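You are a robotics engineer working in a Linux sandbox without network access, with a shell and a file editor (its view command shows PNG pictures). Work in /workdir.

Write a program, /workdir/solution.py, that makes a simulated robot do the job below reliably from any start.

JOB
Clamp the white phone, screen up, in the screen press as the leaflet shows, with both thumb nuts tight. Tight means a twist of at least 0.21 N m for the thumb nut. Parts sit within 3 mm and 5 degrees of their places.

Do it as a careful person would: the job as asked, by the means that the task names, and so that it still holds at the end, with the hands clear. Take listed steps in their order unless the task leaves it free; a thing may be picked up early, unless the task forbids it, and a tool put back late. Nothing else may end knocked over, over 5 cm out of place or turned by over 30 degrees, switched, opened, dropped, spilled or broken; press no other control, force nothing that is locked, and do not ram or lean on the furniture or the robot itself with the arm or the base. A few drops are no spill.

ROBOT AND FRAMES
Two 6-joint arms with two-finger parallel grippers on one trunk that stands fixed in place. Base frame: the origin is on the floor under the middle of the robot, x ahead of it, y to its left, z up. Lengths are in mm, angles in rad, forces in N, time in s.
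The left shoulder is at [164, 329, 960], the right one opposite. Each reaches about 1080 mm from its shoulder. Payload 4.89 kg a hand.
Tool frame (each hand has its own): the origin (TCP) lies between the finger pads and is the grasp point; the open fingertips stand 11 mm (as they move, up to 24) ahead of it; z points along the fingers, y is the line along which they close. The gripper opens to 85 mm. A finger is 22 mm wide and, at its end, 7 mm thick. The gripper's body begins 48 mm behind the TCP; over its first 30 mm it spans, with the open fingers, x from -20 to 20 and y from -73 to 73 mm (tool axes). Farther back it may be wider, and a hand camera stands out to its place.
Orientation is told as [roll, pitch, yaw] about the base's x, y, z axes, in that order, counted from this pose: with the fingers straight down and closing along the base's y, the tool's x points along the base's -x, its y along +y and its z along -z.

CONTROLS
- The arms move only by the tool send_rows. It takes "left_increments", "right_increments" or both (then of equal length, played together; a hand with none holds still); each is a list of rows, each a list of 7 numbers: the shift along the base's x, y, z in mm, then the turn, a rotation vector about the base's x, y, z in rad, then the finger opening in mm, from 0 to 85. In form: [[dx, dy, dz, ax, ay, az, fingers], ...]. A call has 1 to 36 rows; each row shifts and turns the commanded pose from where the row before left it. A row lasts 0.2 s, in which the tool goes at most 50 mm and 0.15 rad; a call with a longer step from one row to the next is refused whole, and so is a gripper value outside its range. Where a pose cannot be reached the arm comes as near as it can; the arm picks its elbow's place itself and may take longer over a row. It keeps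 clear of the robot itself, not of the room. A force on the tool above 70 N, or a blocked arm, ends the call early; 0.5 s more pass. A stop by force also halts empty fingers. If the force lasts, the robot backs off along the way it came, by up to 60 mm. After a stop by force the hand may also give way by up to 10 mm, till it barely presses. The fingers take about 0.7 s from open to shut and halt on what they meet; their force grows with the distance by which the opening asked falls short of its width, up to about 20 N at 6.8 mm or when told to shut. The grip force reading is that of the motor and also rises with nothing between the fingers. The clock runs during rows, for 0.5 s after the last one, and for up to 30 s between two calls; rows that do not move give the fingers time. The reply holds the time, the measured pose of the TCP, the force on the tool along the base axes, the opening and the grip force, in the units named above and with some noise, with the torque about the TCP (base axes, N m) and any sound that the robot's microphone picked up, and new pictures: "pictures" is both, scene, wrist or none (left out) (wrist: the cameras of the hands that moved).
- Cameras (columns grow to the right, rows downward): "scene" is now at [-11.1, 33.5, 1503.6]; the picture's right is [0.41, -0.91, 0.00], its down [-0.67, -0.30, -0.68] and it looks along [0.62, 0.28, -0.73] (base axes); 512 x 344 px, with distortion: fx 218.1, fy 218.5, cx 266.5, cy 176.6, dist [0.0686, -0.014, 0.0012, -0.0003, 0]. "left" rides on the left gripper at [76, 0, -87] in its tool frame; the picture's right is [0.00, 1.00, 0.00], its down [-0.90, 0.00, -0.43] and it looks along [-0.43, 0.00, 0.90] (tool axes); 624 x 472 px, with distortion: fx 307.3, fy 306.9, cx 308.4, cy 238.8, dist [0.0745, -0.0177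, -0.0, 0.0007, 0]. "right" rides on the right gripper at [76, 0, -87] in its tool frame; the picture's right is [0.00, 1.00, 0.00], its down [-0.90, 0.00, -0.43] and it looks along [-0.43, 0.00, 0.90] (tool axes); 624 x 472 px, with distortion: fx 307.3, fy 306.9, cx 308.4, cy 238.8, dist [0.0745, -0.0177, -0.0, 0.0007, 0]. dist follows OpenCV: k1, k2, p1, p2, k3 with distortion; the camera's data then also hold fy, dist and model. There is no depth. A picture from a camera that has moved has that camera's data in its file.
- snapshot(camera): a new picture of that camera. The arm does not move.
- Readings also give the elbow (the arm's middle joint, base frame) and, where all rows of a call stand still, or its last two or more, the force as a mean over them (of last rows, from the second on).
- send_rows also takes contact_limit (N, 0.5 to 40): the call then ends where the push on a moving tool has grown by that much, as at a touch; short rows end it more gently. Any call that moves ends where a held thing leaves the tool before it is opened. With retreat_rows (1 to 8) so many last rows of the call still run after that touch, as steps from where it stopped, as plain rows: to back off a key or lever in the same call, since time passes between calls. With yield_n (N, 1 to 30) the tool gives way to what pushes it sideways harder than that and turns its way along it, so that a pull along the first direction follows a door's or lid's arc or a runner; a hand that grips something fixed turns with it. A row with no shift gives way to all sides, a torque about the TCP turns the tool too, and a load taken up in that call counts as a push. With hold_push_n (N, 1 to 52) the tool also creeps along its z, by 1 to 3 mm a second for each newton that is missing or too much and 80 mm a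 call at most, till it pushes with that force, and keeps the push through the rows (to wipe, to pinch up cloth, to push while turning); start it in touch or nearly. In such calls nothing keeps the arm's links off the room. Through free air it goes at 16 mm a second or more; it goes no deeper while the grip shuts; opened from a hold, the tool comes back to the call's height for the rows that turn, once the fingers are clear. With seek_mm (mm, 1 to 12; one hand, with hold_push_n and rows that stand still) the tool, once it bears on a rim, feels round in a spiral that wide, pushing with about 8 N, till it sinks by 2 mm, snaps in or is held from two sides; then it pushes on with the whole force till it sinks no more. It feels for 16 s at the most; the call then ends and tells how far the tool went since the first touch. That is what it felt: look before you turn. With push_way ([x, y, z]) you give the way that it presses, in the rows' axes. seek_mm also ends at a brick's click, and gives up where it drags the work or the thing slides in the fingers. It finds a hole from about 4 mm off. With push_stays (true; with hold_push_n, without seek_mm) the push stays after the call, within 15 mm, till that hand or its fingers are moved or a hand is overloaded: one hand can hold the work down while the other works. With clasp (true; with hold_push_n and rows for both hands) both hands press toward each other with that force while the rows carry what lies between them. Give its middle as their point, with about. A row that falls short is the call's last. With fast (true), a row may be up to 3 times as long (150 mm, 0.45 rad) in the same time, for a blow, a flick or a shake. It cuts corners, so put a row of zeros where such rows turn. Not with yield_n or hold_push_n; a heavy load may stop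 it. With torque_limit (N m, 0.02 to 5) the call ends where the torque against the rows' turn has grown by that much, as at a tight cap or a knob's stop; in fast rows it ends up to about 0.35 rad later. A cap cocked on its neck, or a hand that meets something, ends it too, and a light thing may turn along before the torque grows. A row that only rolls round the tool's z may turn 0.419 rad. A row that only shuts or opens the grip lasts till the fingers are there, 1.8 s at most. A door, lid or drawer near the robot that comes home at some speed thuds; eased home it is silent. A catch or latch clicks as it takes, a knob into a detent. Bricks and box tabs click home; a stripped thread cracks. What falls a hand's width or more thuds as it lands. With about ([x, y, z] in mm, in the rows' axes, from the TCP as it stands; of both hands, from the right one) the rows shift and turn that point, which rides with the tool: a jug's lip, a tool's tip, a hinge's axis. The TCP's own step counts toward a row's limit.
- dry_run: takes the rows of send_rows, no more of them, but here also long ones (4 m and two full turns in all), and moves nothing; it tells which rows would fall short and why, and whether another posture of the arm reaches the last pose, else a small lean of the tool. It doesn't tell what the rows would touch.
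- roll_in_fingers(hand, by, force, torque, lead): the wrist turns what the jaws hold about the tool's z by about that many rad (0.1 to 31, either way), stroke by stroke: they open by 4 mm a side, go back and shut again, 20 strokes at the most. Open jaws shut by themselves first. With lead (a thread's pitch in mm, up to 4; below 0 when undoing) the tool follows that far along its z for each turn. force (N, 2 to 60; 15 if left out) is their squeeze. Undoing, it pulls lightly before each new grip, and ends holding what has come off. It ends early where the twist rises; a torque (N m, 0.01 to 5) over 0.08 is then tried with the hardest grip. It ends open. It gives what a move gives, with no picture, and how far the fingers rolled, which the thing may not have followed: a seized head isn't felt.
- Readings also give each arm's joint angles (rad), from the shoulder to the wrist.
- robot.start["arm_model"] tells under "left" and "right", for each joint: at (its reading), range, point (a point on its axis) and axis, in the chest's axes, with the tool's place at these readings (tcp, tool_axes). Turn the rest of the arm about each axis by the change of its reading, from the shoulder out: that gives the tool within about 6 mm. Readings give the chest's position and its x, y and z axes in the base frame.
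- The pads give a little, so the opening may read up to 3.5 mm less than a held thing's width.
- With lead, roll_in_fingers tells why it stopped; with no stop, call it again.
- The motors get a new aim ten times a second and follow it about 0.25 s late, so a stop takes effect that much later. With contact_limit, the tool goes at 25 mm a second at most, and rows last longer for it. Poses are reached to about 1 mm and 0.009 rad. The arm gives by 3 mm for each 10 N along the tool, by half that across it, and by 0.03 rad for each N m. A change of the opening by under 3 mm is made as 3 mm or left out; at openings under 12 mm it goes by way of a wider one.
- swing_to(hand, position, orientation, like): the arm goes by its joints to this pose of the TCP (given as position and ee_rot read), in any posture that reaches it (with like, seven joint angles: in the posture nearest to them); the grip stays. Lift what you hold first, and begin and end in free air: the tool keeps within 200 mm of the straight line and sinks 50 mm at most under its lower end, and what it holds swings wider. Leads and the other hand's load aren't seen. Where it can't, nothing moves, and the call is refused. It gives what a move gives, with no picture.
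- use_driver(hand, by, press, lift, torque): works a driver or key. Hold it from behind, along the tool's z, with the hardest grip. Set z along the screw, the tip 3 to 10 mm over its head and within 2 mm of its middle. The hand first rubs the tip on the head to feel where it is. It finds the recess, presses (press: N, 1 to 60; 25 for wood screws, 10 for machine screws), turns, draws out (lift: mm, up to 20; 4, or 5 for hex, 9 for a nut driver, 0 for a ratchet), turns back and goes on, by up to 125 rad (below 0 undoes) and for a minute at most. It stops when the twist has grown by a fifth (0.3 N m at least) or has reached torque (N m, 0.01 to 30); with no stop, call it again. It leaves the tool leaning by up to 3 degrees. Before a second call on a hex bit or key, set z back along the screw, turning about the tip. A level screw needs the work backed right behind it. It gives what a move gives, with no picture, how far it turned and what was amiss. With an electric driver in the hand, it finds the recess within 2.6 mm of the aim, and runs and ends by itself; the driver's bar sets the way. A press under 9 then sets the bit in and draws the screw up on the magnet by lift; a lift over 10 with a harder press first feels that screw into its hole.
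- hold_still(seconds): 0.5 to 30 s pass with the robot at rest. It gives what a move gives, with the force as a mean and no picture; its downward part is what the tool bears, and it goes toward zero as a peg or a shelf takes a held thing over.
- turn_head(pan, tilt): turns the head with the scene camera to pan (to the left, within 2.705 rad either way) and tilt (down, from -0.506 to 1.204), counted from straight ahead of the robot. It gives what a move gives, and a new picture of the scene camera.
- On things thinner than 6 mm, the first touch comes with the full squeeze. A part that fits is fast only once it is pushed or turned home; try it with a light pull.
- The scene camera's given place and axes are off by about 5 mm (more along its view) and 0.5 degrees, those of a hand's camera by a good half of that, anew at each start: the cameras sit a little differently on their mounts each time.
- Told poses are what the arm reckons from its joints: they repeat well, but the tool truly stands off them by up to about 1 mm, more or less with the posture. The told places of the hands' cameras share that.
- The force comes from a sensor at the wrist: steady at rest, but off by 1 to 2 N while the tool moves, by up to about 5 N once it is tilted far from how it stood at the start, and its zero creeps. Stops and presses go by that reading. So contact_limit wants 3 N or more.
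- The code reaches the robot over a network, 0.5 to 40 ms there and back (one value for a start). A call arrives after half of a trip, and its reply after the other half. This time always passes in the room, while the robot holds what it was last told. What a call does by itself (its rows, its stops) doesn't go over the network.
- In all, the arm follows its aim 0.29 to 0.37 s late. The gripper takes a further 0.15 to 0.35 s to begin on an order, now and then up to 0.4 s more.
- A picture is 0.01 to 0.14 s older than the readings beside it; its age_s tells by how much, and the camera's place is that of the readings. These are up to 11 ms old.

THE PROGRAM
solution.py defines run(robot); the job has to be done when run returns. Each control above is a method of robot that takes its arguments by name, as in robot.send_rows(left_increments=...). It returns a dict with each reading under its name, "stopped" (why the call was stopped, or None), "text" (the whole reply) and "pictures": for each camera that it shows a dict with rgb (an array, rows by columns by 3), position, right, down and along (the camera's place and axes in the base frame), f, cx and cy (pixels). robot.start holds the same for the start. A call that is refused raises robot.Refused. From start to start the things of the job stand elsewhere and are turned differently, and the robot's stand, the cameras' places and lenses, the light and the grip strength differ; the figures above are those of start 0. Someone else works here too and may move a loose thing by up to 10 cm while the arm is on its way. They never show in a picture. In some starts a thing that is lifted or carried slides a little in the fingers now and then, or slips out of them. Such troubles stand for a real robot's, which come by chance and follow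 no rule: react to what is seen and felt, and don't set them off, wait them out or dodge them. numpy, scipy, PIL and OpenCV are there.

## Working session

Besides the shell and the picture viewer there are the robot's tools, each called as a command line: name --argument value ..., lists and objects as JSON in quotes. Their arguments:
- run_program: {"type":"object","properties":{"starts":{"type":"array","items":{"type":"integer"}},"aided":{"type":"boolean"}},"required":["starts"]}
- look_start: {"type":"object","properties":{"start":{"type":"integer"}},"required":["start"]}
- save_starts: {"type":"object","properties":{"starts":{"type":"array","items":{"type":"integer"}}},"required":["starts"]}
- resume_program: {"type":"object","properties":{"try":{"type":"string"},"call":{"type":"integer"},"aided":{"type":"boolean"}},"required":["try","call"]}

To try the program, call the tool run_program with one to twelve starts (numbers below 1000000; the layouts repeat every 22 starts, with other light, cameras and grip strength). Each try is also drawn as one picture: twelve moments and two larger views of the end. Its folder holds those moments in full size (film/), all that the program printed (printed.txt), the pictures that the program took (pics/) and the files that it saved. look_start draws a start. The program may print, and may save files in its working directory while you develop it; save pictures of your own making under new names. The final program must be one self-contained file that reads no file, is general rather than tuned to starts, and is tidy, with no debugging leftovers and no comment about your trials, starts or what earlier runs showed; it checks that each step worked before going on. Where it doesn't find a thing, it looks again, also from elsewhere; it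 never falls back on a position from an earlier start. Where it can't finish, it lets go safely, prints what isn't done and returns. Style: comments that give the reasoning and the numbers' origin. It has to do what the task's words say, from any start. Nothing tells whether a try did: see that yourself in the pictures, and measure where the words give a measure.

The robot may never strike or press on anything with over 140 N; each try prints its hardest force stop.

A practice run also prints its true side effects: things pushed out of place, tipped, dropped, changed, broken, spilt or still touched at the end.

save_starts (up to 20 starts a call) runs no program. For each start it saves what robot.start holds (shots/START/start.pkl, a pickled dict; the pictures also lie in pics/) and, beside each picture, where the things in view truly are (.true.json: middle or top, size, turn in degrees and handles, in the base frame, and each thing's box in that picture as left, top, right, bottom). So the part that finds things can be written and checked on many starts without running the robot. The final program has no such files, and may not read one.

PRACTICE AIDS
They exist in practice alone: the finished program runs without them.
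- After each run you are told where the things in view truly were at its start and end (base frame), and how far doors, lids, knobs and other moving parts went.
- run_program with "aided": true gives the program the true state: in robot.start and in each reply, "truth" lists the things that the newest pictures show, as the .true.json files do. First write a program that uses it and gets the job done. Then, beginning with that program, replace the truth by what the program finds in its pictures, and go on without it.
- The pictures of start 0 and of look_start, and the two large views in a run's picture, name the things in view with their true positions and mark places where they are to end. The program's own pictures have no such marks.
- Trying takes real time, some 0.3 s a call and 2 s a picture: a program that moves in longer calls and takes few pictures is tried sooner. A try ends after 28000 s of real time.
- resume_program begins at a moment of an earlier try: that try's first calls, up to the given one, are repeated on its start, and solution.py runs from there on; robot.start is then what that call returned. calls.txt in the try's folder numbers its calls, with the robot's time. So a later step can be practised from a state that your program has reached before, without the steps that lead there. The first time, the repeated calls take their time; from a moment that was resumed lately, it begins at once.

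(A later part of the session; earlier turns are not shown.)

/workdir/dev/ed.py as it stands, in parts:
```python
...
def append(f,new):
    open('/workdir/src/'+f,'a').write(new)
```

```bash
cd /workdir && cat > dev/show2.py <<'E'
import sys,glob,cv2,numpy as np,json
ims=[]
for a in sys.argv[1:]:
    run,ns=a.split(':'); d='/workdir/runs/'+run
    snaps=[int(l.split()[0]) for l in open(d+'/calls.txt') if l.strip().endswith('snapshot')]
    fs=[f for f in sorted(glob.glob(d+'/pics/*t.png'),key=lambda f:int(f.split('/')[-1].split('_')[0])) if '/000_' not in f]
    files=dict(zip(snaps,fs)); lo,hi=map(int,ns.split('-'))
    for n in snaps:
        if lo<=n<=hi:
            im=cv2.resize(cv2.imread(files[n]),None,fx=.7,fy=.7); cv2.putText(im,str(n),(5,20),0,.6,(0,255,255),2); ims.append(im); j=json.load(open(files[n][:-3]+'json')); print(n,j['position'],j['along'])
while len(ims)%4: ims.append(ims[0]*0)
cv2.imwrite('/workdir/view/a.png',np.vstack([np.hstack(ims[i:i+4]) for i in range(0,len(ims),4)]))
E
python3 dev/show2.py 034_start75:250-301
```

```text
252 [720.7, -224.4, 968.7] [0.7805, -0.0053, -0.6251]
254 [868.6, -156.1, 924.5] [0.6786, 0.0016, -0.7345]
256 [889.2, -182.6, 863.8] [0.6282, 0.1713, -0.759]
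262 [889.3, -182.6, 838.0] [0.6281, 0.1716, -0.759]
269 [833.1, -159.5, 945.2] [0.5187, -0.0003, -0.855]
271 [839.7, -177.3, 886.8] [0.4208, 0.1084, -0.9007]
278 [840.2, -178.6, 860.6] [0.4135, 0.1115, -0.9037]
286 [731.0, -130.4, 951.6] [0.4325, 0.002, -0.9016]
288 [758.1, -241.2, 925.3] [0.1837, 0.6536, -0.7342]
291 [759.4, -11.9, 926.1] [0.1829, -0.6504, -0.7372]
293 [715.2, -147.6, 885.0] [0.4299, 0.1163, -0.8954]
299 [717.0, -148.2, 861.5] [0.4138, 0.1225, -0.9021]
301 [846.4, -478.2, 938.6] [0.1177, 0.4132, -0.903]
```

View /workdir/view/a.png

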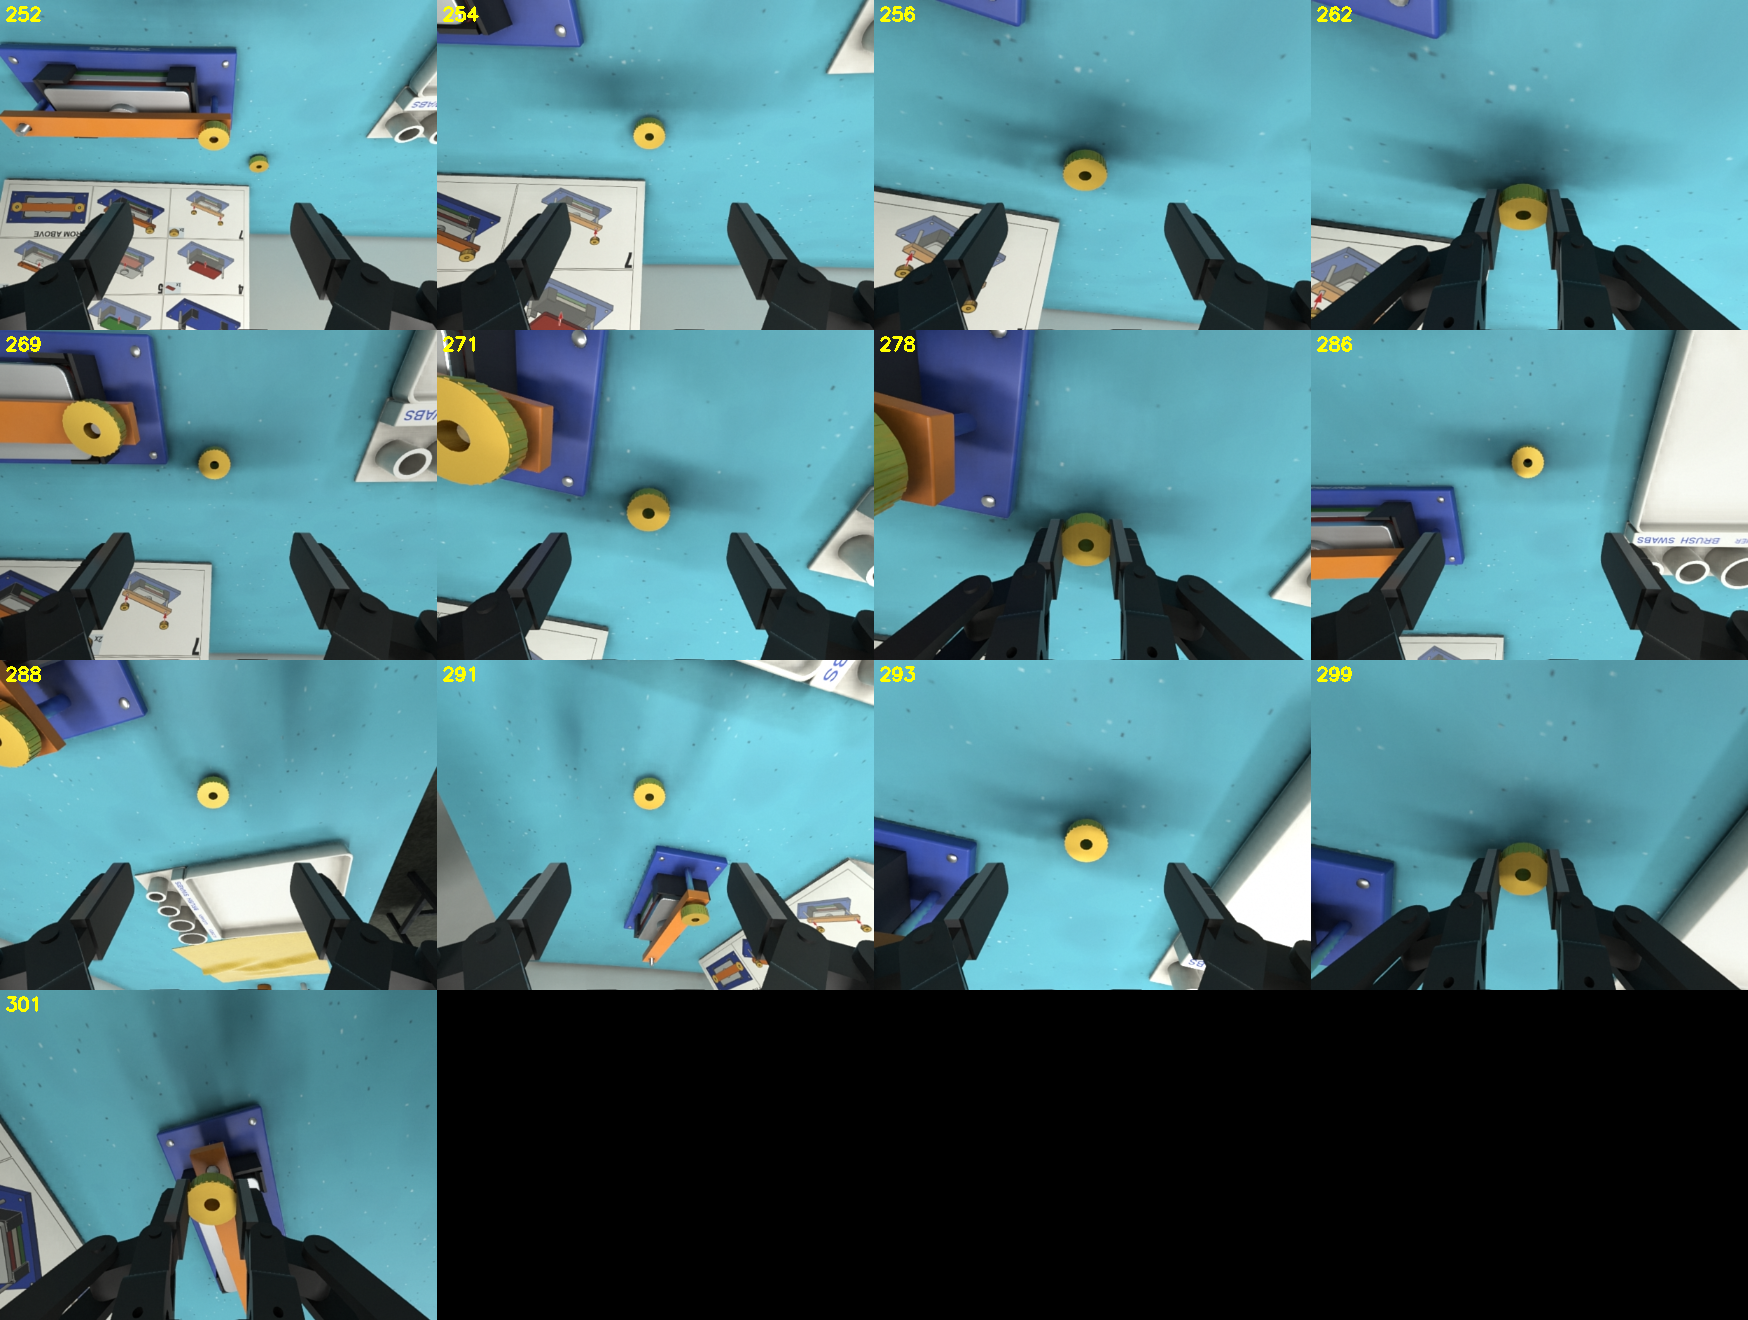

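```bash
cd /workdir; ls; ls runs | tail -20; wc -l src/*.py solution.py; cat build.sh; diff solution.py old/v21/solution.py && echo same
```

```text
__pycache__
build.sh
dev
old
pics
runs
shots
solution.py
src
start0
view
033_start60
033_start61
033_start62
033_start63
033_start64
033_start65
033_start66
033_start67
034_start68
034_start69
034_start70
034_start71
034_start72
034_start73
034_start74
034_start75
034_start76
034_start77
034_start78
034_start79
   210 src/1_shapes.py
   359 src/2_vision.py
   136 src/3_arm.py
   248 src/4_bench.py
   924 src/5_job.py
    70 src/9_debug.py
  1877 solution.py
  3824 total
cd /workdir
if [ "$1" = final ]; then cat src/[1-5]_*.py > solution.py; else cat src/[1-5]_*.py src/9_debug.py $2 > solution.py; fi
python3 -m py_compile solution.py
same
```

```bash
cd /workdir; cat src/5_job.py
```

```text
# --------------------------------------------------------------------------------- job

BENCH_HEIGHT = 740.0  # of a usual bench; only a first guess, the press is measured
OVER_GRASP = 32  # the last look is taken with the fingertips this far over their place
CLEARANCE = 11  # over all that the hand passes on its way
WALL_GAP = 8  # the bench's end is measured to 2 mm, and the arm strays by some 3 mm
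MOST_LEAN = 63 * DEGREE  # of the hand from upright; beyond it the wrist nears the bench
STROKE = 2.6  # the wrist's clockwise turn between two grips of a nut
TIGHT = 0.21  # N m, as the job asks
PROOF = TIGHT + 0.05  # what a nut has to bear, given the scatter of the wrist's sensor
FIRM = 2 * TIGHT  # what is aimed at, since the pads settle; a weak grip slips a little below it

# T is the tool's pose in the part's frame. Only an exact grasp is used to set a part in; after
# any other the part is laid down at a better place and taken anew.
Grasp = namedtuple("Grasp", "cost T width opening exact askew")


def leaning(width, pitch, roll, tips, band):
    """The tool leaning by these degrees, its fingertips at that height.

    What lies of the fingers within a band of heights is centred over the origin.
    """
    end, (points, gaps) = fingertip(width), hand_points(width)
    T = pose(turn=(roll * DEGREE, 0, 0)) @ pose(turn=(0, pitch * DEGREE, 0)) @ FINGERS_DOWN
    T = moved(T, (tips - apply(T, points[gaps < 1])[:, 2].min()) * UP)
    finger = apply(T, box(np.linspace(-11, 11, 12), (0,), end - np.arange(0, 20, 1.0)))
    within = (finger[:, 2] > band[0]) & (finger[:, 2] < band[1])
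    return moved(T, -finger[within].mean(0) * (1, 1, 0))


@functools.cache
def grasps(shape):
    """Ways to hold a part flat by its sides.

    Best is upright in the middle. Far off or by a wall the hand has to lean about the line
    along which the fingers close, which keeps them flat on the part, to take the part off its
    middle, or to lean a little sideways.
    """
    if shape.round:
        yaws, offsets, rolls = range(0, 360, 15), (0,), (0,)
    else:
        yaws, rolls = (0, 180), (0, 2, -2, 3.5, -3.5)
        offsets = (shape.length / 2 - 16) * np.linspace(-1, 1, 11)
    most_pitch, most_offset = (0, 0) if shape.round else (10, 0) if shape is BAR else (20, 20)
    found = []
    for pitch, roll, raised in itertools.product(range(-40, 51, 5), rolls, (0, 2)):
        if raised and roll:
            continue
        # The fingertips stay just off the bench, and so off the part that this one will lie on.
        tips = (3.5 if shape.round and not pitch else 1.2) + raised
        T = leaning(shape.width, pitch, roll, tips, shape.grip)
        for yaw, offset, spare in itertools.product(yaws, offsets, (12, 6)):
            exact = abs(pitch) <= most_pitch and abs(offset) <= most_offset + 0.5 and not roll
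            cost = (abs(pitch) / 10 + abs(offset) / 10 + abs(roll) + raised + (spare < 12) * 0.7
                    + (pitch > 0) * 0.3 + (not exact) * 4)
            found.append(Grasp(cost, pose((offset, 0, 0), yaw * DEGREE * UP) @ T,
                               shape.width, shape.width + spare, exact, False))
    return found


@functools.cache
def askew_grasps(shape):
    """More ways to hold a part that has tumbled.

    One that leans is held by two opposite edges, as far askew as friction bears, or pinched
    if it stands on edge. A nut on its rim or its head is taken aslant, so that the hand has
    room to turn it up.
    """
    thickness, found = np.ptp(shape.grip), []
    # Each side: the turn to it, the width and the lower edge that the fingers meet, pitches.
    if shape.round:
        yaws, offsets = range(0, 360, 15), (0,)
        sides = [((0, 90, 0), shape.width, 0, (-45, -30, -15, 0, 15, 30, 45)),
                 ((0, 180, 0), shape.width, thickness / 2, (-40, 55, -30, 40, -20, 20, -10, 0))]
    else:
        yaws, offsets, pitches = (0, 180), (0, 12, -12, 24, -24), (0, -10, 10, -20, 20)
        sides = [((roll, 0, 0), thickness, shape.width / 2 - 6, pitches) for roll in (90, -90)]
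        for roll in (12, -12, 24, -24, 35, -35):
            cos, sin = np.cos(roll * DEGREE), abs(np.sin(roll * DEGREE))
            sides.append(((roll, 0, 0), shape.width * cos + thickness * sin,
                          (thickness * cos - shape.width * sin) / 2, pitches))
    for (turn, width, edge, pitches), bite in itertools.product(sides, (8.5, 5.5, 3)):
        for rank, pitch in enumerate(pitches):
            T = pose(turn=np.radians(turn)) @ leaning(width, pitch, 0, edge - bite, (-99, edge + 3))
            for yaw, offset, spare in itertools.product(yaws, offsets, (14, 8)):
                cost = (14 + min(abs(turn[0]), 40) / 10 + rank / 2 + abs(offset) / 10 - bite / 2
                        + (spare < 14))
                found.append(Grasp(cost, pose(shape.middle + (offset, 0, 0), yaw * DEGREE * UP) @ T,
                                   width, width + spare, False, True))
    return found


def touches(shape, T):
    """Where the shut fingers can move a part: a level pose with x along the way, and if on top.

    A push in the middle of a side shifts it, one near the end of a long side turns it. Where
    no finger fits behind it, it can be dragged by the middle or the leading edge of its top.
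    """
    for angle in heading(T) + np.arange(0, 360, 30 if shape.round else 90) * DEGREE:
        track = pose(turn=angle * UP)
        corners = apply(inv(track) @ T, shape.corners)
        rear = corners[corners[:, 0] < corners[:, 0].min() + 3]
        middle, side = (rear.min(0) + rear.max(0)) / 2, np.ptp(rear[:, 1])
        for share in (0, -0.38, 0.38) if side > 100 and tilt(T) < 10 * DEGREE else (0,):
            yield track @ pose((rear[:, 0].min(), middle[1] + share * side, middle[2])), False
        top = corners[corners[:, 2] > corners[:, 2].max() - 3]
        middle, most = (top.min(0) + top.max(0)) / 2, top.max(0)
        for x in {middle[0], max(middle[0], most[0] - 6)}:
            yield track @ pose((x, middle[1], most[2])), True


def pushed(shape, T, touch, length):
    """The motion of a part that is pushed that far by a fingertip that does not slip on it.

    The bench's friction is taken to act at a third of the part's length from its middle.
    """
    change, way = np.eye(4), touch[:3, 0]
    for gone in range(round(length)):
        finger = touch[:3, 3] + gone * way
        lever = (finger - apply(change @ T, shape.middle)) * (1, 1, 0)
        turn = np.cross(lever, way) / (lever @ lever + (shape.length / 3) ** 2)
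        change = pose(finger + way, turn) @ pose(-finger) @ change
    return change


def way_out(T):
    """The direction in which the fingers leave a part: upward, but along their own faces."""
    way = UP - T[:3, 1] * T[2, 1]
    return way / norm(way)


class Job:
    """The steps of the job, with what the hand holds and what is left to do."""

    def __init__(self, robot):
        self.robot = robot
        self.arm = self.bench = None
        self.camera_error = np.eye(4)  # from the hand camera's told pose to its true one
        self.held = self.grasp = None  # the name of the part in the hand, how it was taken,
        self.in_hand = self.as_picked = None  # its pose in the tool frame now and at the grasp
        self.upset = set()  # the parts that may have tumbled since they were measured
        self.misses, self.pushes = 0, []  # grasps that failed in a row; where pushes began
        self.studs = dict(zip(NUTS, (-STUD_X, STUD_X)))
        self.snug = set()  # the nuts that were felt to meet the bar
        self.to_do = [*PARTS, "tightening", "last check"]

    # ---- moving

    def sideroom(self, T, points):
        """How much nearer hand and forearm may come to a wall; a blocked arm grows more wary."""
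        arm, bench = self.arm, self.bench
        room = min(bench.sideroom(arm.stance(T)[1]) - arm.FOREARM_RADIUS,
                   bench.sideroom(apply(T, points)))
        return room - WALL_GAP * (1 + arm.times_blocked)

    def reaches(self, T, points, slack=5):
        """Whether the arm makes this pose, with the forearm's end well over the studs."""
        stance, forearm_end, stretch = self.arm.stance(T)
        return (stretch > slack and abs(stance[5]) < 2.9 and self.sideroom(T, points) > 0
                and forearm_end[2] - self.bench.frame[2, 3] > STUD_TOP + 60)

    def route(self, start, goal, ground, points, gaps):
        """Poses from start to goal that pass over everything and keep off the walls, or None.

        Blending the stances keeps every joint in its range. A held part stays as low as it
        can, so that it does not fall far if it slips.
        """
        arm = self.arm
        first, last = arm.stance(start)[0], arm.stance(goal)[0]
        change = np.abs(last - first)
        count = 2 + int(max(norm(goal[:3, 3] - start[:3, 3]) / 11, change[3:].sum() / 0.05))
        even = np.linspace(0, 1, count)
        timings = (even, ramp(even, 0, 0.6), ramp(even, 0.4, 1))
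        least_room = min(0, self.sideroom(start, points), self.sideroom(goal, points)) - 3
        best = (np.inf, None)
        for swing, wrist in itertools.product(timings, timings):
            stances = first + np.c_[swing, even, even, wrist, wrist, wrist] * (last - first)
            if self.held:
                stances[1:-1, 2] = min(first[2], last[2])
            path = [arm.from_stance(stance) for stance in stances]
            if min(self.sideroom(T, points) for T in path) < least_room:
                continue
            lift = np.array([max(0, -self.bench.headroom(ground, T, points, gaps)) for T in path])
            z = maximum_filter1d(np.where(lift > 0, stances[:, 2] + lift, 0), 3)
            z = np.maximum(z, stances[:, 2])
            stances[:, 2] = np.minimum(np.maximum.accumulate(z),
                                       np.maximum.accumulate(z[::-1])[::-1])  # no dips
            if z.max() < best[0] - 20:
                best = (z.max(), [arm.from_stance(stance) for stance in stances])
            if lift.max() < 90:
                break
        return best[1]

    def carry_height(self):
        """A nut rolls far if it falls, so it skims the bench, which the other parts have left."""
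        return 7 if self.held in NUTS else OVER_GRASP

    def travel(self, goal):
        """Go to a pose. A held part takes the way on which a fall would harm least."""
        arm, bench = self.arm, self.bench
        arm.aim = arm.T  # or else the rounding of all earlier rows would add up
        points, gaps = hand_points(arm.opening)
        detours = [[], [bench.frame @ pose((0, -120, 160), np.pi / 2 * UP) @ FINGERS_DOWN]]

        def carried(T):
            return bench.local(T @ self.in_hand)[:3, 3]

        def low_at(T, x, y):
            return moved(T, bench.frame[:3, :3] @ ((x, y, self.carry_height()) - carried(T)))

        def risk(path):
            places = np.array([carried(T) for T in path])
            over = np.maximum(places[1:, 2] - self.carry_height(), 0)
            return norm(np.diff(places, axis=0), axis=1) @ (1 + (over / 8) ** 2)

        if self.held:
            shape = PARTS[self.held]
            part = apply(self.in_hand, np.r_[shape.underside(), shape.corners[::3]])
            points, gaps = np.r_[points, part], np.r_[gaps, np.zeros(len(part))]
            front = low_at(goal, np.clip(carried(goal)[0], -STUD_X, STUD_X), -100)
            detours += [[front]] + [[low_at(arm.aim, x, -110), front] for x in (-190, 190)]
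        ground, paths = bench.heights(grow=12), []
        if self.held in NUTS:
            ground[ground == 0] = self.carry_height() - CLEARANCE - 1
        else:  # any spot may hold a part that has been moved since it was seen
            ground = np.maximum(ground, PLATE.height)
        for stops in detours:
            if (self.held or not paths) and all(self.reaches(T, points) for T in stops):
                legs = [self.route(a, b, ground, points, gaps + CLEARANCE)
                        for a, b in zip([arm.aim, *stops], [*stops, goal])]
                if all(legs):
                    paths.append(sum(legs, []))
        if not paths:
            raise Setback("there is no free way")
        path = min(paths, key=risk) if self.held else paths[0]
        # The arm lags and cuts corners, so the ends of the rise and of the way count twice.
        arm.follow([path[0], *path[::2], path[-1], path[-1], goal], rest=2)

    def lower(self, depth, force, way=UP):
        """Go down till the tool meets that force; gives how much of the depth is left.

        The force reads up to 5 N off, so 7 N is the lightest touch that can be told for sure.
        """
        goal = self.arm.T[:3, 3] @ way - depth
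        self.arm.shift(-depth * way, speed=3, contact_limit=force)
        return self.arm.T[:3, 3] @ way - goal

    def rise(self):
        """Take the fingers up out of the way, drawing in where the arm is at full stretch."""
        arm = self.arm
        over = moved(arm.aim, OVER_GRASP * way_out(arm.aim))
        arm.follow([arm.from_stance(arm.stance(over)[0])], speed=12)

    # ---- looking

    def picture(self):
        arm = self.arm
        view = View(self.robot.snapshot(camera=arm.hand)["pictures"][arm.hand])
        view.T = view.told @ self.camera_error
        view.hand = [(hand_shape(arm.opening), arm.T)]
        return view

    def look_at(self, target, distance, yaw=0.0, pitch=0.0):
        """A picture of a point, from as near to this yaw (from the bench's y) and pitch as goes."""
        bench, (points, gaps) = self.bench, hand_points(85)
        ground = np.maximum(bench.heights(grow=12), PLATE.height)
        # In the tool frame: the camera's place, and its line of sight that clears the fingers.
        aimed = pose(-np.array([76, 0, -87]) - distance * np.array([-0.27, 0, 0.963]))
        options = itertools.product(np.arange(-1.5, 1.6, 0.25), np.arange(0, 0.8, 0.1),
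                                    np.arange(-0.45, 0.5, 0.15))
        for turn, lean, roll in sorted(options, key=lambda o: abs(o[0]) / 2 + o[1] + abs(o[2])):
            T = (pose(target, (heading(bench.frame) + np.pi / 2 + yaw + turn) * UP)
                 @ pose(turn=(roll, -pitch - lean, 0)) @ FINGERS_DOWN @ aimed)
            if (self.reaches(T, points, slack=10) and self.sideroom(T, points) > 12
                    and bench.headroom(ground, T, points, gaps) > 12):
                self.arm.set_fingers(85)
                self.travel(T)
                return self.picture()
        raise Setback("there is no place to look from")

    def find_press(self):
        """Find press, leaflet and bench roughly with the scene camera, and choose the arm."""
        pan, head_tilt = self.robot.start["head pan, tilt"]
        picture, found = self.robot.start["pictures"]["scene"], []
        for turn in (0.3, -0.3, 0.7, -0.7, None):
            scene = View(picture)
            found = spot(scene, PRESS, pose(BENCH_HEIGHT * UP), [], least=0.35)
< truncated lines 289-610 >
... + (5 if on_top else 9))
        leans = itertools.product(range(-40, 41, 10), range(-30, 31, 10), (180, 0, 90, 270))
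        for pitch, roll, yaw in sorted(leans, key=lambda lean: abs(lean[0]) + 1.5 * abs(lean[1])):
            T = pose(turn=yaw * DEGREE * UP) @ leaning(0, pitch, roll, tips, band)
            hand = apply(T, points)
            if hand[gaps > 1, 2].min() < top + 5:  # only the fingers may meet the part
                continue
            meets = 0 if on_top else -hand[hand[:, 2] < top + 4, 0].max()
            path = [touch @ moved(T, (meets + x, 0, 0))
                    for x in range(0 if on_top else -5, length + 1, 5)]
            lift = max(0, -min(bench.headroom(ground, at, points, gaps) for at in path))
            ends = [moved(at, lift * UP) for at in (path[0], path[-1])]
            if tips + lift < 1 and all(self.reaches(moved(at, z * UP), points)
                                       for at in ends for z in (0, OVER_GRASP)):
                return ends
        return None

    def nudge(self, name):
        """Push, turn or drag a part that the fingers cannot get around to where they can.

        The shortest push is best; one that was tried, may topple it or only drags it costs more.
        """
        arm, bench, shape = self.arm, self.bench, PARTS[name]
        ground, T, plans = bench.heights(name), bench.loose[name], []
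        for touch, on_top in touches(shape, T):
            cost, length = self.push_outcome(name, touch, ground)
            ends = length and self.push_poses(name, touch, on_top, length, ground)
            if ends:
                tried = sum(norm(ends[1][:3, 3] - place) < 10 for place in self.pushes)
                topples = not shape.round and T[:3, 2] @ touch[:3, 0] > 0.5  # by its raised edge
                cost += 200 * topples + 400 * tried + on_top * (150 if shape is NUT else 500)
                plans.append((cost, touch, on_top, *ends))
        if not plans:
            raise Setback(f"there is no room to take or to push the {name}")
        _, touch, on_top, first, last = min(plans, key=lambda plan: plan[0])
        self.pushes.append(last[:3, 3])
        self.upset.add(name)
        arm.set_fingers(0)
        self.travel(moved(first, OVER_GRASP * UP))
        arm.settle(moved(first, OVER_GRASP * UP))
        self.lower(arm.T[2, 3] - first[2, 3] + 6 * on_top, force=7)
        if arm.T[2, 3] > first[2, 3] + 3:
            raise Setback(f"the fingers met something by the {name}")
        if on_top:
            arm.shift(-2 * UP)  # the arm gives by that much under 7 N
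        arm.shift((last - first)[:3, 3], speed=5, contact_limit=12)
        bench.note(name, pushed(shape, T, touch, norm((arm.T - first)[:3, 3]) - 5) @ T)
        if not on_top:
            arm.shift(-4 * touch[:3, 0])
        self.rise()

    def line_up(self, name, turned, height):
        """Bring the held part over its seat, its underside at that height over the bench.

        Part and press are measured in the same picture, so the arm's own errors drop out.
        """
        arm, bench = self.arm, self.bench
        over_seat = bench.local(moved(self.seat(name, turned), (height - SEAT_HEIGHT[name]) * UP))
        for _ in range(4):
            view = self.picture()
            others = [self.measure_held(view)] + bench.things()[1:]
            press = Fit([view], PRESS, bench.frame, others, FIXED, FINE).T
            goal = press @ over_seat @ inv(self.in_hand)
            if self.slid_far():
                raise Setback(f"the {name} has slid far in the fingers")
            shift, turn = goal[:3, 3] - arm.T[:3, 3], turn_between(arm.T, goal)
            if norm(shift) > 1.5 or norm(turn) > DEGREE:
                arm.follow([moved(arm.aim, shift, turn)], speed=5, spin=0.04, rest=2)
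            arm.settle(goal)
            if norm(shift) < 5 and norm(turn) < 2 * DEGREE:
                break
        return goal

    def slid_far(self):
        """Whether the part has slid so far that the hand would not fit into the press with it."""
        return (norm(turn_between(self.as_picked, self.in_hand)) > 12 * DEGREE
                or norm(self.as_picked[:3, 3] - self.in_hand[:3, 3]) > 12)

    def set_in(self, name):
        """Carry the held part to the press and lower it onto its seat, or a nut onto its stud."""
        arm, bench, shape = self.arm, self.bench, PARTS[name]
        mouth = STUD_TOP if shape in (BAR, NUT) else GUIDE_TOP
        rest = ON_THREAD if shape is NUT else SEAT_HEIGHT[name]
        ground, (points, gaps) = bench.heights(grow=1), hand_points(shape.width + 9, shape.width)
        if self.slid_far():
            raise Setback(f"the {name} has slid far in the fingers")
        if shape is NUT:
            ways = [heading(bench.local(self.at_nut(name, rest) @ self.in_hand))]
        else:
            ways = [0, np.pi]
        tools = []
        for turned in ways:
            tool = self.seat(name, turned) @ inv(self.in_hand)
            over = moved(tool, (mouth + 11 - SEAT_HEIGHT[name]) * UP)
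            if self.reaches(over, points, 2) and bench.headroom(ground, tool, points, gaps) > -2:
                change = arm.stance(over)[0] - arm.stance(arm.T)[0]
                tools.append((abs(change[5]), turned, over))
        if not tools:
            raise Setback(f"the {name} cannot be set in as it is held")
        _, turned, over = min(tools, key=lambda entry: entry[0])
        self.travel(over)
        self.line_up(name, turned, mouth + 11)
        self.lower(9, force=7)
        # If it catches, the next tries feel one step of the aim to either side.
        for aside in ((0, 0), (0, 0), (0.8, 0), (-0.8, 0), (0, 0.8), (0, -0.8)):
            goal = self.line_up(name, turned, mouth + 2)
            if any(aside):
                arm.settle(moved(goal, bench.frame[:3, :2] @ aside))
            for depth, force in ((mouth - 6, 7), (rest - 1.5, 12)):
                under = bench.local(arm.T @ self.in_hand)[2, 3]
                if under > depth + 1 and self.lower(under - depth, force) > 1.5:
                    break
            under = bench.local(arm.T @ self.in_hand)[2, 3]
            if under > rest + 1.5:
                self.measure_held(self.picture())
                under = bench.local(arm.T @ self.in_hand)[2, 3]
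            if under < rest + 2:
                break
            arm.shift((mouth + 3 - under) * UP, speed=5, rest=2)
        else:
            raise Setback(f"the {name} does not go in")
        if shape is NUT:  # a first turn about the stud, so that the thread holds it
            axis, start = pose(self.seat(name)[:3, 3]), arm.aim
            arm.follow([axis @ pose(-angle * THREAD_LEAD / (2 * np.pi) * UP, -angle * UP)
                        @ inv(axis) @ start for angle in np.arange(0.12, 2.5, 0.12)])
        self.let_go(shape.width + 9)

    def recover(self):
        """After a setback: free the hand, so that the part can be looked for anew."""
        arm, bench = self.arm, self.bench
        arm.follow([], rest=3)
        if self.holds():
            self.rise()
            self.put_aside()
            return
        if self.held:
            T = bench.local(arm.T @ self.in_hand)
            bench.note(self.held, bench.frame @ pose(T[:3, 3] * (1, 1, 0), heading(T) * UP))
            self.upset.add(self.held)
            self.held = None
        if arm.fingers == 0 and arm.opening > 3:
            arm.set_fingers(min(arm.opening + 8, 85))
        self.rise()

    def is_seated(self, name, T, spare=2.0):
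        """Whether a part lies on its seat, well within the job's 3 mm and 5 degrees."""
        beside, above, angle = self.seat_error(name, T)
        return beside < 2.2 and angle < 3.5 * DEGREE and -2.5 < above < spare

    def mount(self, name):
        """Look where a part is and bring it one step nearer to its seat. True once it is there."""
        bench, shape = self.bench, PARTS[name]
        views = self.locate(name)
        T = bench.loose[name]
        # The bar rocks on the boss, so each nut is run down only as far as keeps it level.
        if self.is_seated(name, T, 0.7 if shape is NUT and name not in self.snug else 2.0):
            bench.seated[name] = bench.loose.pop(name)
            return True
        if shape is NUT and self.is_seated(name, T, ON_THREAD + 2 - SEAT_HEIGHT[name]):
            self.run_down(name)
            return False
        options = grasps(shape) + (askew_grasps(shape) if tilt(T) > 5 * DEGREE else [])
        grasp = self.choose_grasp(options, T, bench.heights(name))
        if grasp is None or self.misses >= 3:
            self.misses = 0
            self.nudge(name)
            return False
        self.misses += 1
        self.pick(name, grasp, views)
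        self.misses = 0
        if grasp.exact:
            self.set_in(name)
        else:
            self.put_aside()
        return False

    # ---- the nuts

    def at_nut(self, name, height):
        """The tool around a nut whose underside is at that height.

        From this yaw the camera stays on the robot's side of the stud, away from the leaflet,
        all through a stroke.
        """
        place = (self.studs[name], 0, height + 3.5 + fingertip(NUT.width))
        return self.bench.frame @ pose(place, (np.pi + STROKE) / 2 * UP) @ FINGERS_DOWN

    def take_nut(self, name, height):
        """Bring the open fingers down around a nut on its stud."""
        arm, goal = self.arm, self.at_nut(name, height)
        arm.set_fingers(NUT.width + 13)
        self.travel(arm.from_stance(arm.stance(goal)[0] + (0, 0, 24, 0, 0, 0)))
        arm.follow([moved(goal, 14 * UP)], speed=8)
        arm.settle(moved(goal, 14 * UP))
        if self.lower(arm.T[2, 3] - goal[2, 3], force=8) > 2:
            raise Setback(f"the fingers met something over the {name}")
        arm.settle(goal)

    def run_down(self, name):
        """Turn a nut toward the bar, by no more than its measured height over it calls for."""
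        bench, sink = self.bench, THREAD_LEAD / (2 * np.pi)  # mm for each rad
        gap = bench.local(bench.loose[name])[2, 3] - SEAT_HEIGHT[name]
        self.take_nut(name, SEAT_HEIGHT[name] + gap)
        rolled, stopped = self.arm.roll(by=min(31.0, float(gap / sink)))
        if stopped:
            self.snug.add(name)
        bench.note(name, moved(self.seat(name), (gap - rolled * sink) * UP))
        self.rise()

    def snug_up(self, name):
        """Turn a seated nut on by one stroke at most; tells whether the twist stopped it."""
        self.take_nut(name, SEAT_HEIGHT[name])
        _, stopped = self.arm.roll(by=STROKE, torque=PROOF)
        self.rise()
        return bool(stopped)

    def draw_up(self, name, wanted):
        """Turn a snug nut on till it bears the wanted twist, by one stroke at most.

        A quick turn meets a peak that does not last, so the hand goes in small steps and the
        twist is read at rest, as the mean of four. The fingers ride over the knurl and drive
        the nut on at each ridge. Tells whether it bore the proof already at the first ridge.
        """
        arm, step, readings, twists = self.arm, 2 * DEGREE, [], [0.0]
        self.take_nut(name, SEAT_HEIGHT[name])
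        zero = arm.torque[2]
        arm.set_fingers(0)
        while twists[-1] < wanted and len(readings) * step < STROKE:
            arm.follow([moved(arm.aim, turn=-step * UP)])
            readings.append(arm.torque[2] - zero)
            twists.append(sum(readings[-4:]) / 4)
        arm.set_fingers(NUT.width + 13)
        self.rise()
        print(f"The {name} bore {max(twists):.2f} N m.")
        return max(twists[:round(1.3 * RIDGE / step)]) >= PROOF

    def tighten(self):
        """Tighten the nuts by turns, since one can ease as the other is drawn up.

        After a first round, both have to prove tight twice: before one more pull and after it.
        """
        nuts = NUTS[::-1]
        if not all([self.snug_up(name) for name in nuts]):
            return False
        for name in nuts:
            self.draw_up(name, FIRM)
        return all(self.draw_up(name, wanted) for wanted in (FIRM, PROOF) for name in nuts)

    # ---- the whole job

    def inspect(self):
        """See that the nuts still sit at their height; they hold all that lies under them."""
        bench = self.bench
        view = self.look_at(self.seat("bridge bar")[:3, 3], 240)
        fits = {name: Fit([view], NUT, self.seat(name), bench.things(name), ON_STUD)
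                for name in NUTS}
        return all(fit.good and self.is_seated(name, fit.T) for name, fit in fits.items())

    def withdraw(self):
        """Lay down what is still held, and take the hand well up and back from the bench."""
        arm = self.arm
        try:
            self.recover()
        except (Setback, Failure):
            if self.held:  # it can go nowhere else, so it is set down on what lies below
                self.lower(self.bench.local(arm.T @ self.in_hand)[2, 3], force=7)
                self.let_go(min(arm.opening + 12, 85))
        self.travel(self.bench.frame @ pose((0, -200, 260), np.pi / 2 * UP) @ FINGERS_DOWN)

    def insist(self, what, tries, step, *arguments):
        """Repeat a step till it tells that it is done, and free the hand after each setback."""
        troubled = False
        for _ in range(tries):
            try:
                if troubled:
                    self.recover()
                    troubled = False
                if step(*arguments):
                    return
            except Setback as setback:
                print(f"{what}: {setback}; trying again")
                troubled = True
        raise Failure(f"{what} did not work out")

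    def work(self):
        self.find_press()
        self.insist("measuring the press", 3, self.measure_press)
        self.insist("looking over the bench", 3, self.survey)
        for name in PARTS:  # a nut takes up to six rounds, and each slip one or two more
            self.insist(f"fitting the {name}", 24, self.mount, name)
            self.to_do.remove(name)
        self.insist("tightening the nuts", 8, self.tighten)
        self.to_do.remove("tightening")
        self.insist("the last check", 3, self.inspect)
        self.to_do.remove("last check")


def facing_away(T):
    """The level pose at T whose y points away from the robot; the press is the same both ways."""
    angle = heading(T) + (0 if T[:2, 1] @ T[:2, 3] > 0 else np.pi)
    return pose(T[:3, 3], angle * UP)


def run(robot):
    job = Job(robot)
    try:
        job.work()
        print("The phone is clamped and both thumb nuts are tight.")
    except Exception as trouble:  # whatever it was, the hand has to let go and leave
        print(f"Stopped: {trouble}. Not done: {', '.join(job.to_do)}.")
    try:
        if job.arm:
            job.withdraw()
    except (Failure, Setback, robot.Refused) as trouble:
        print(f"The hand could not be drawn back: {trouble}.")
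```

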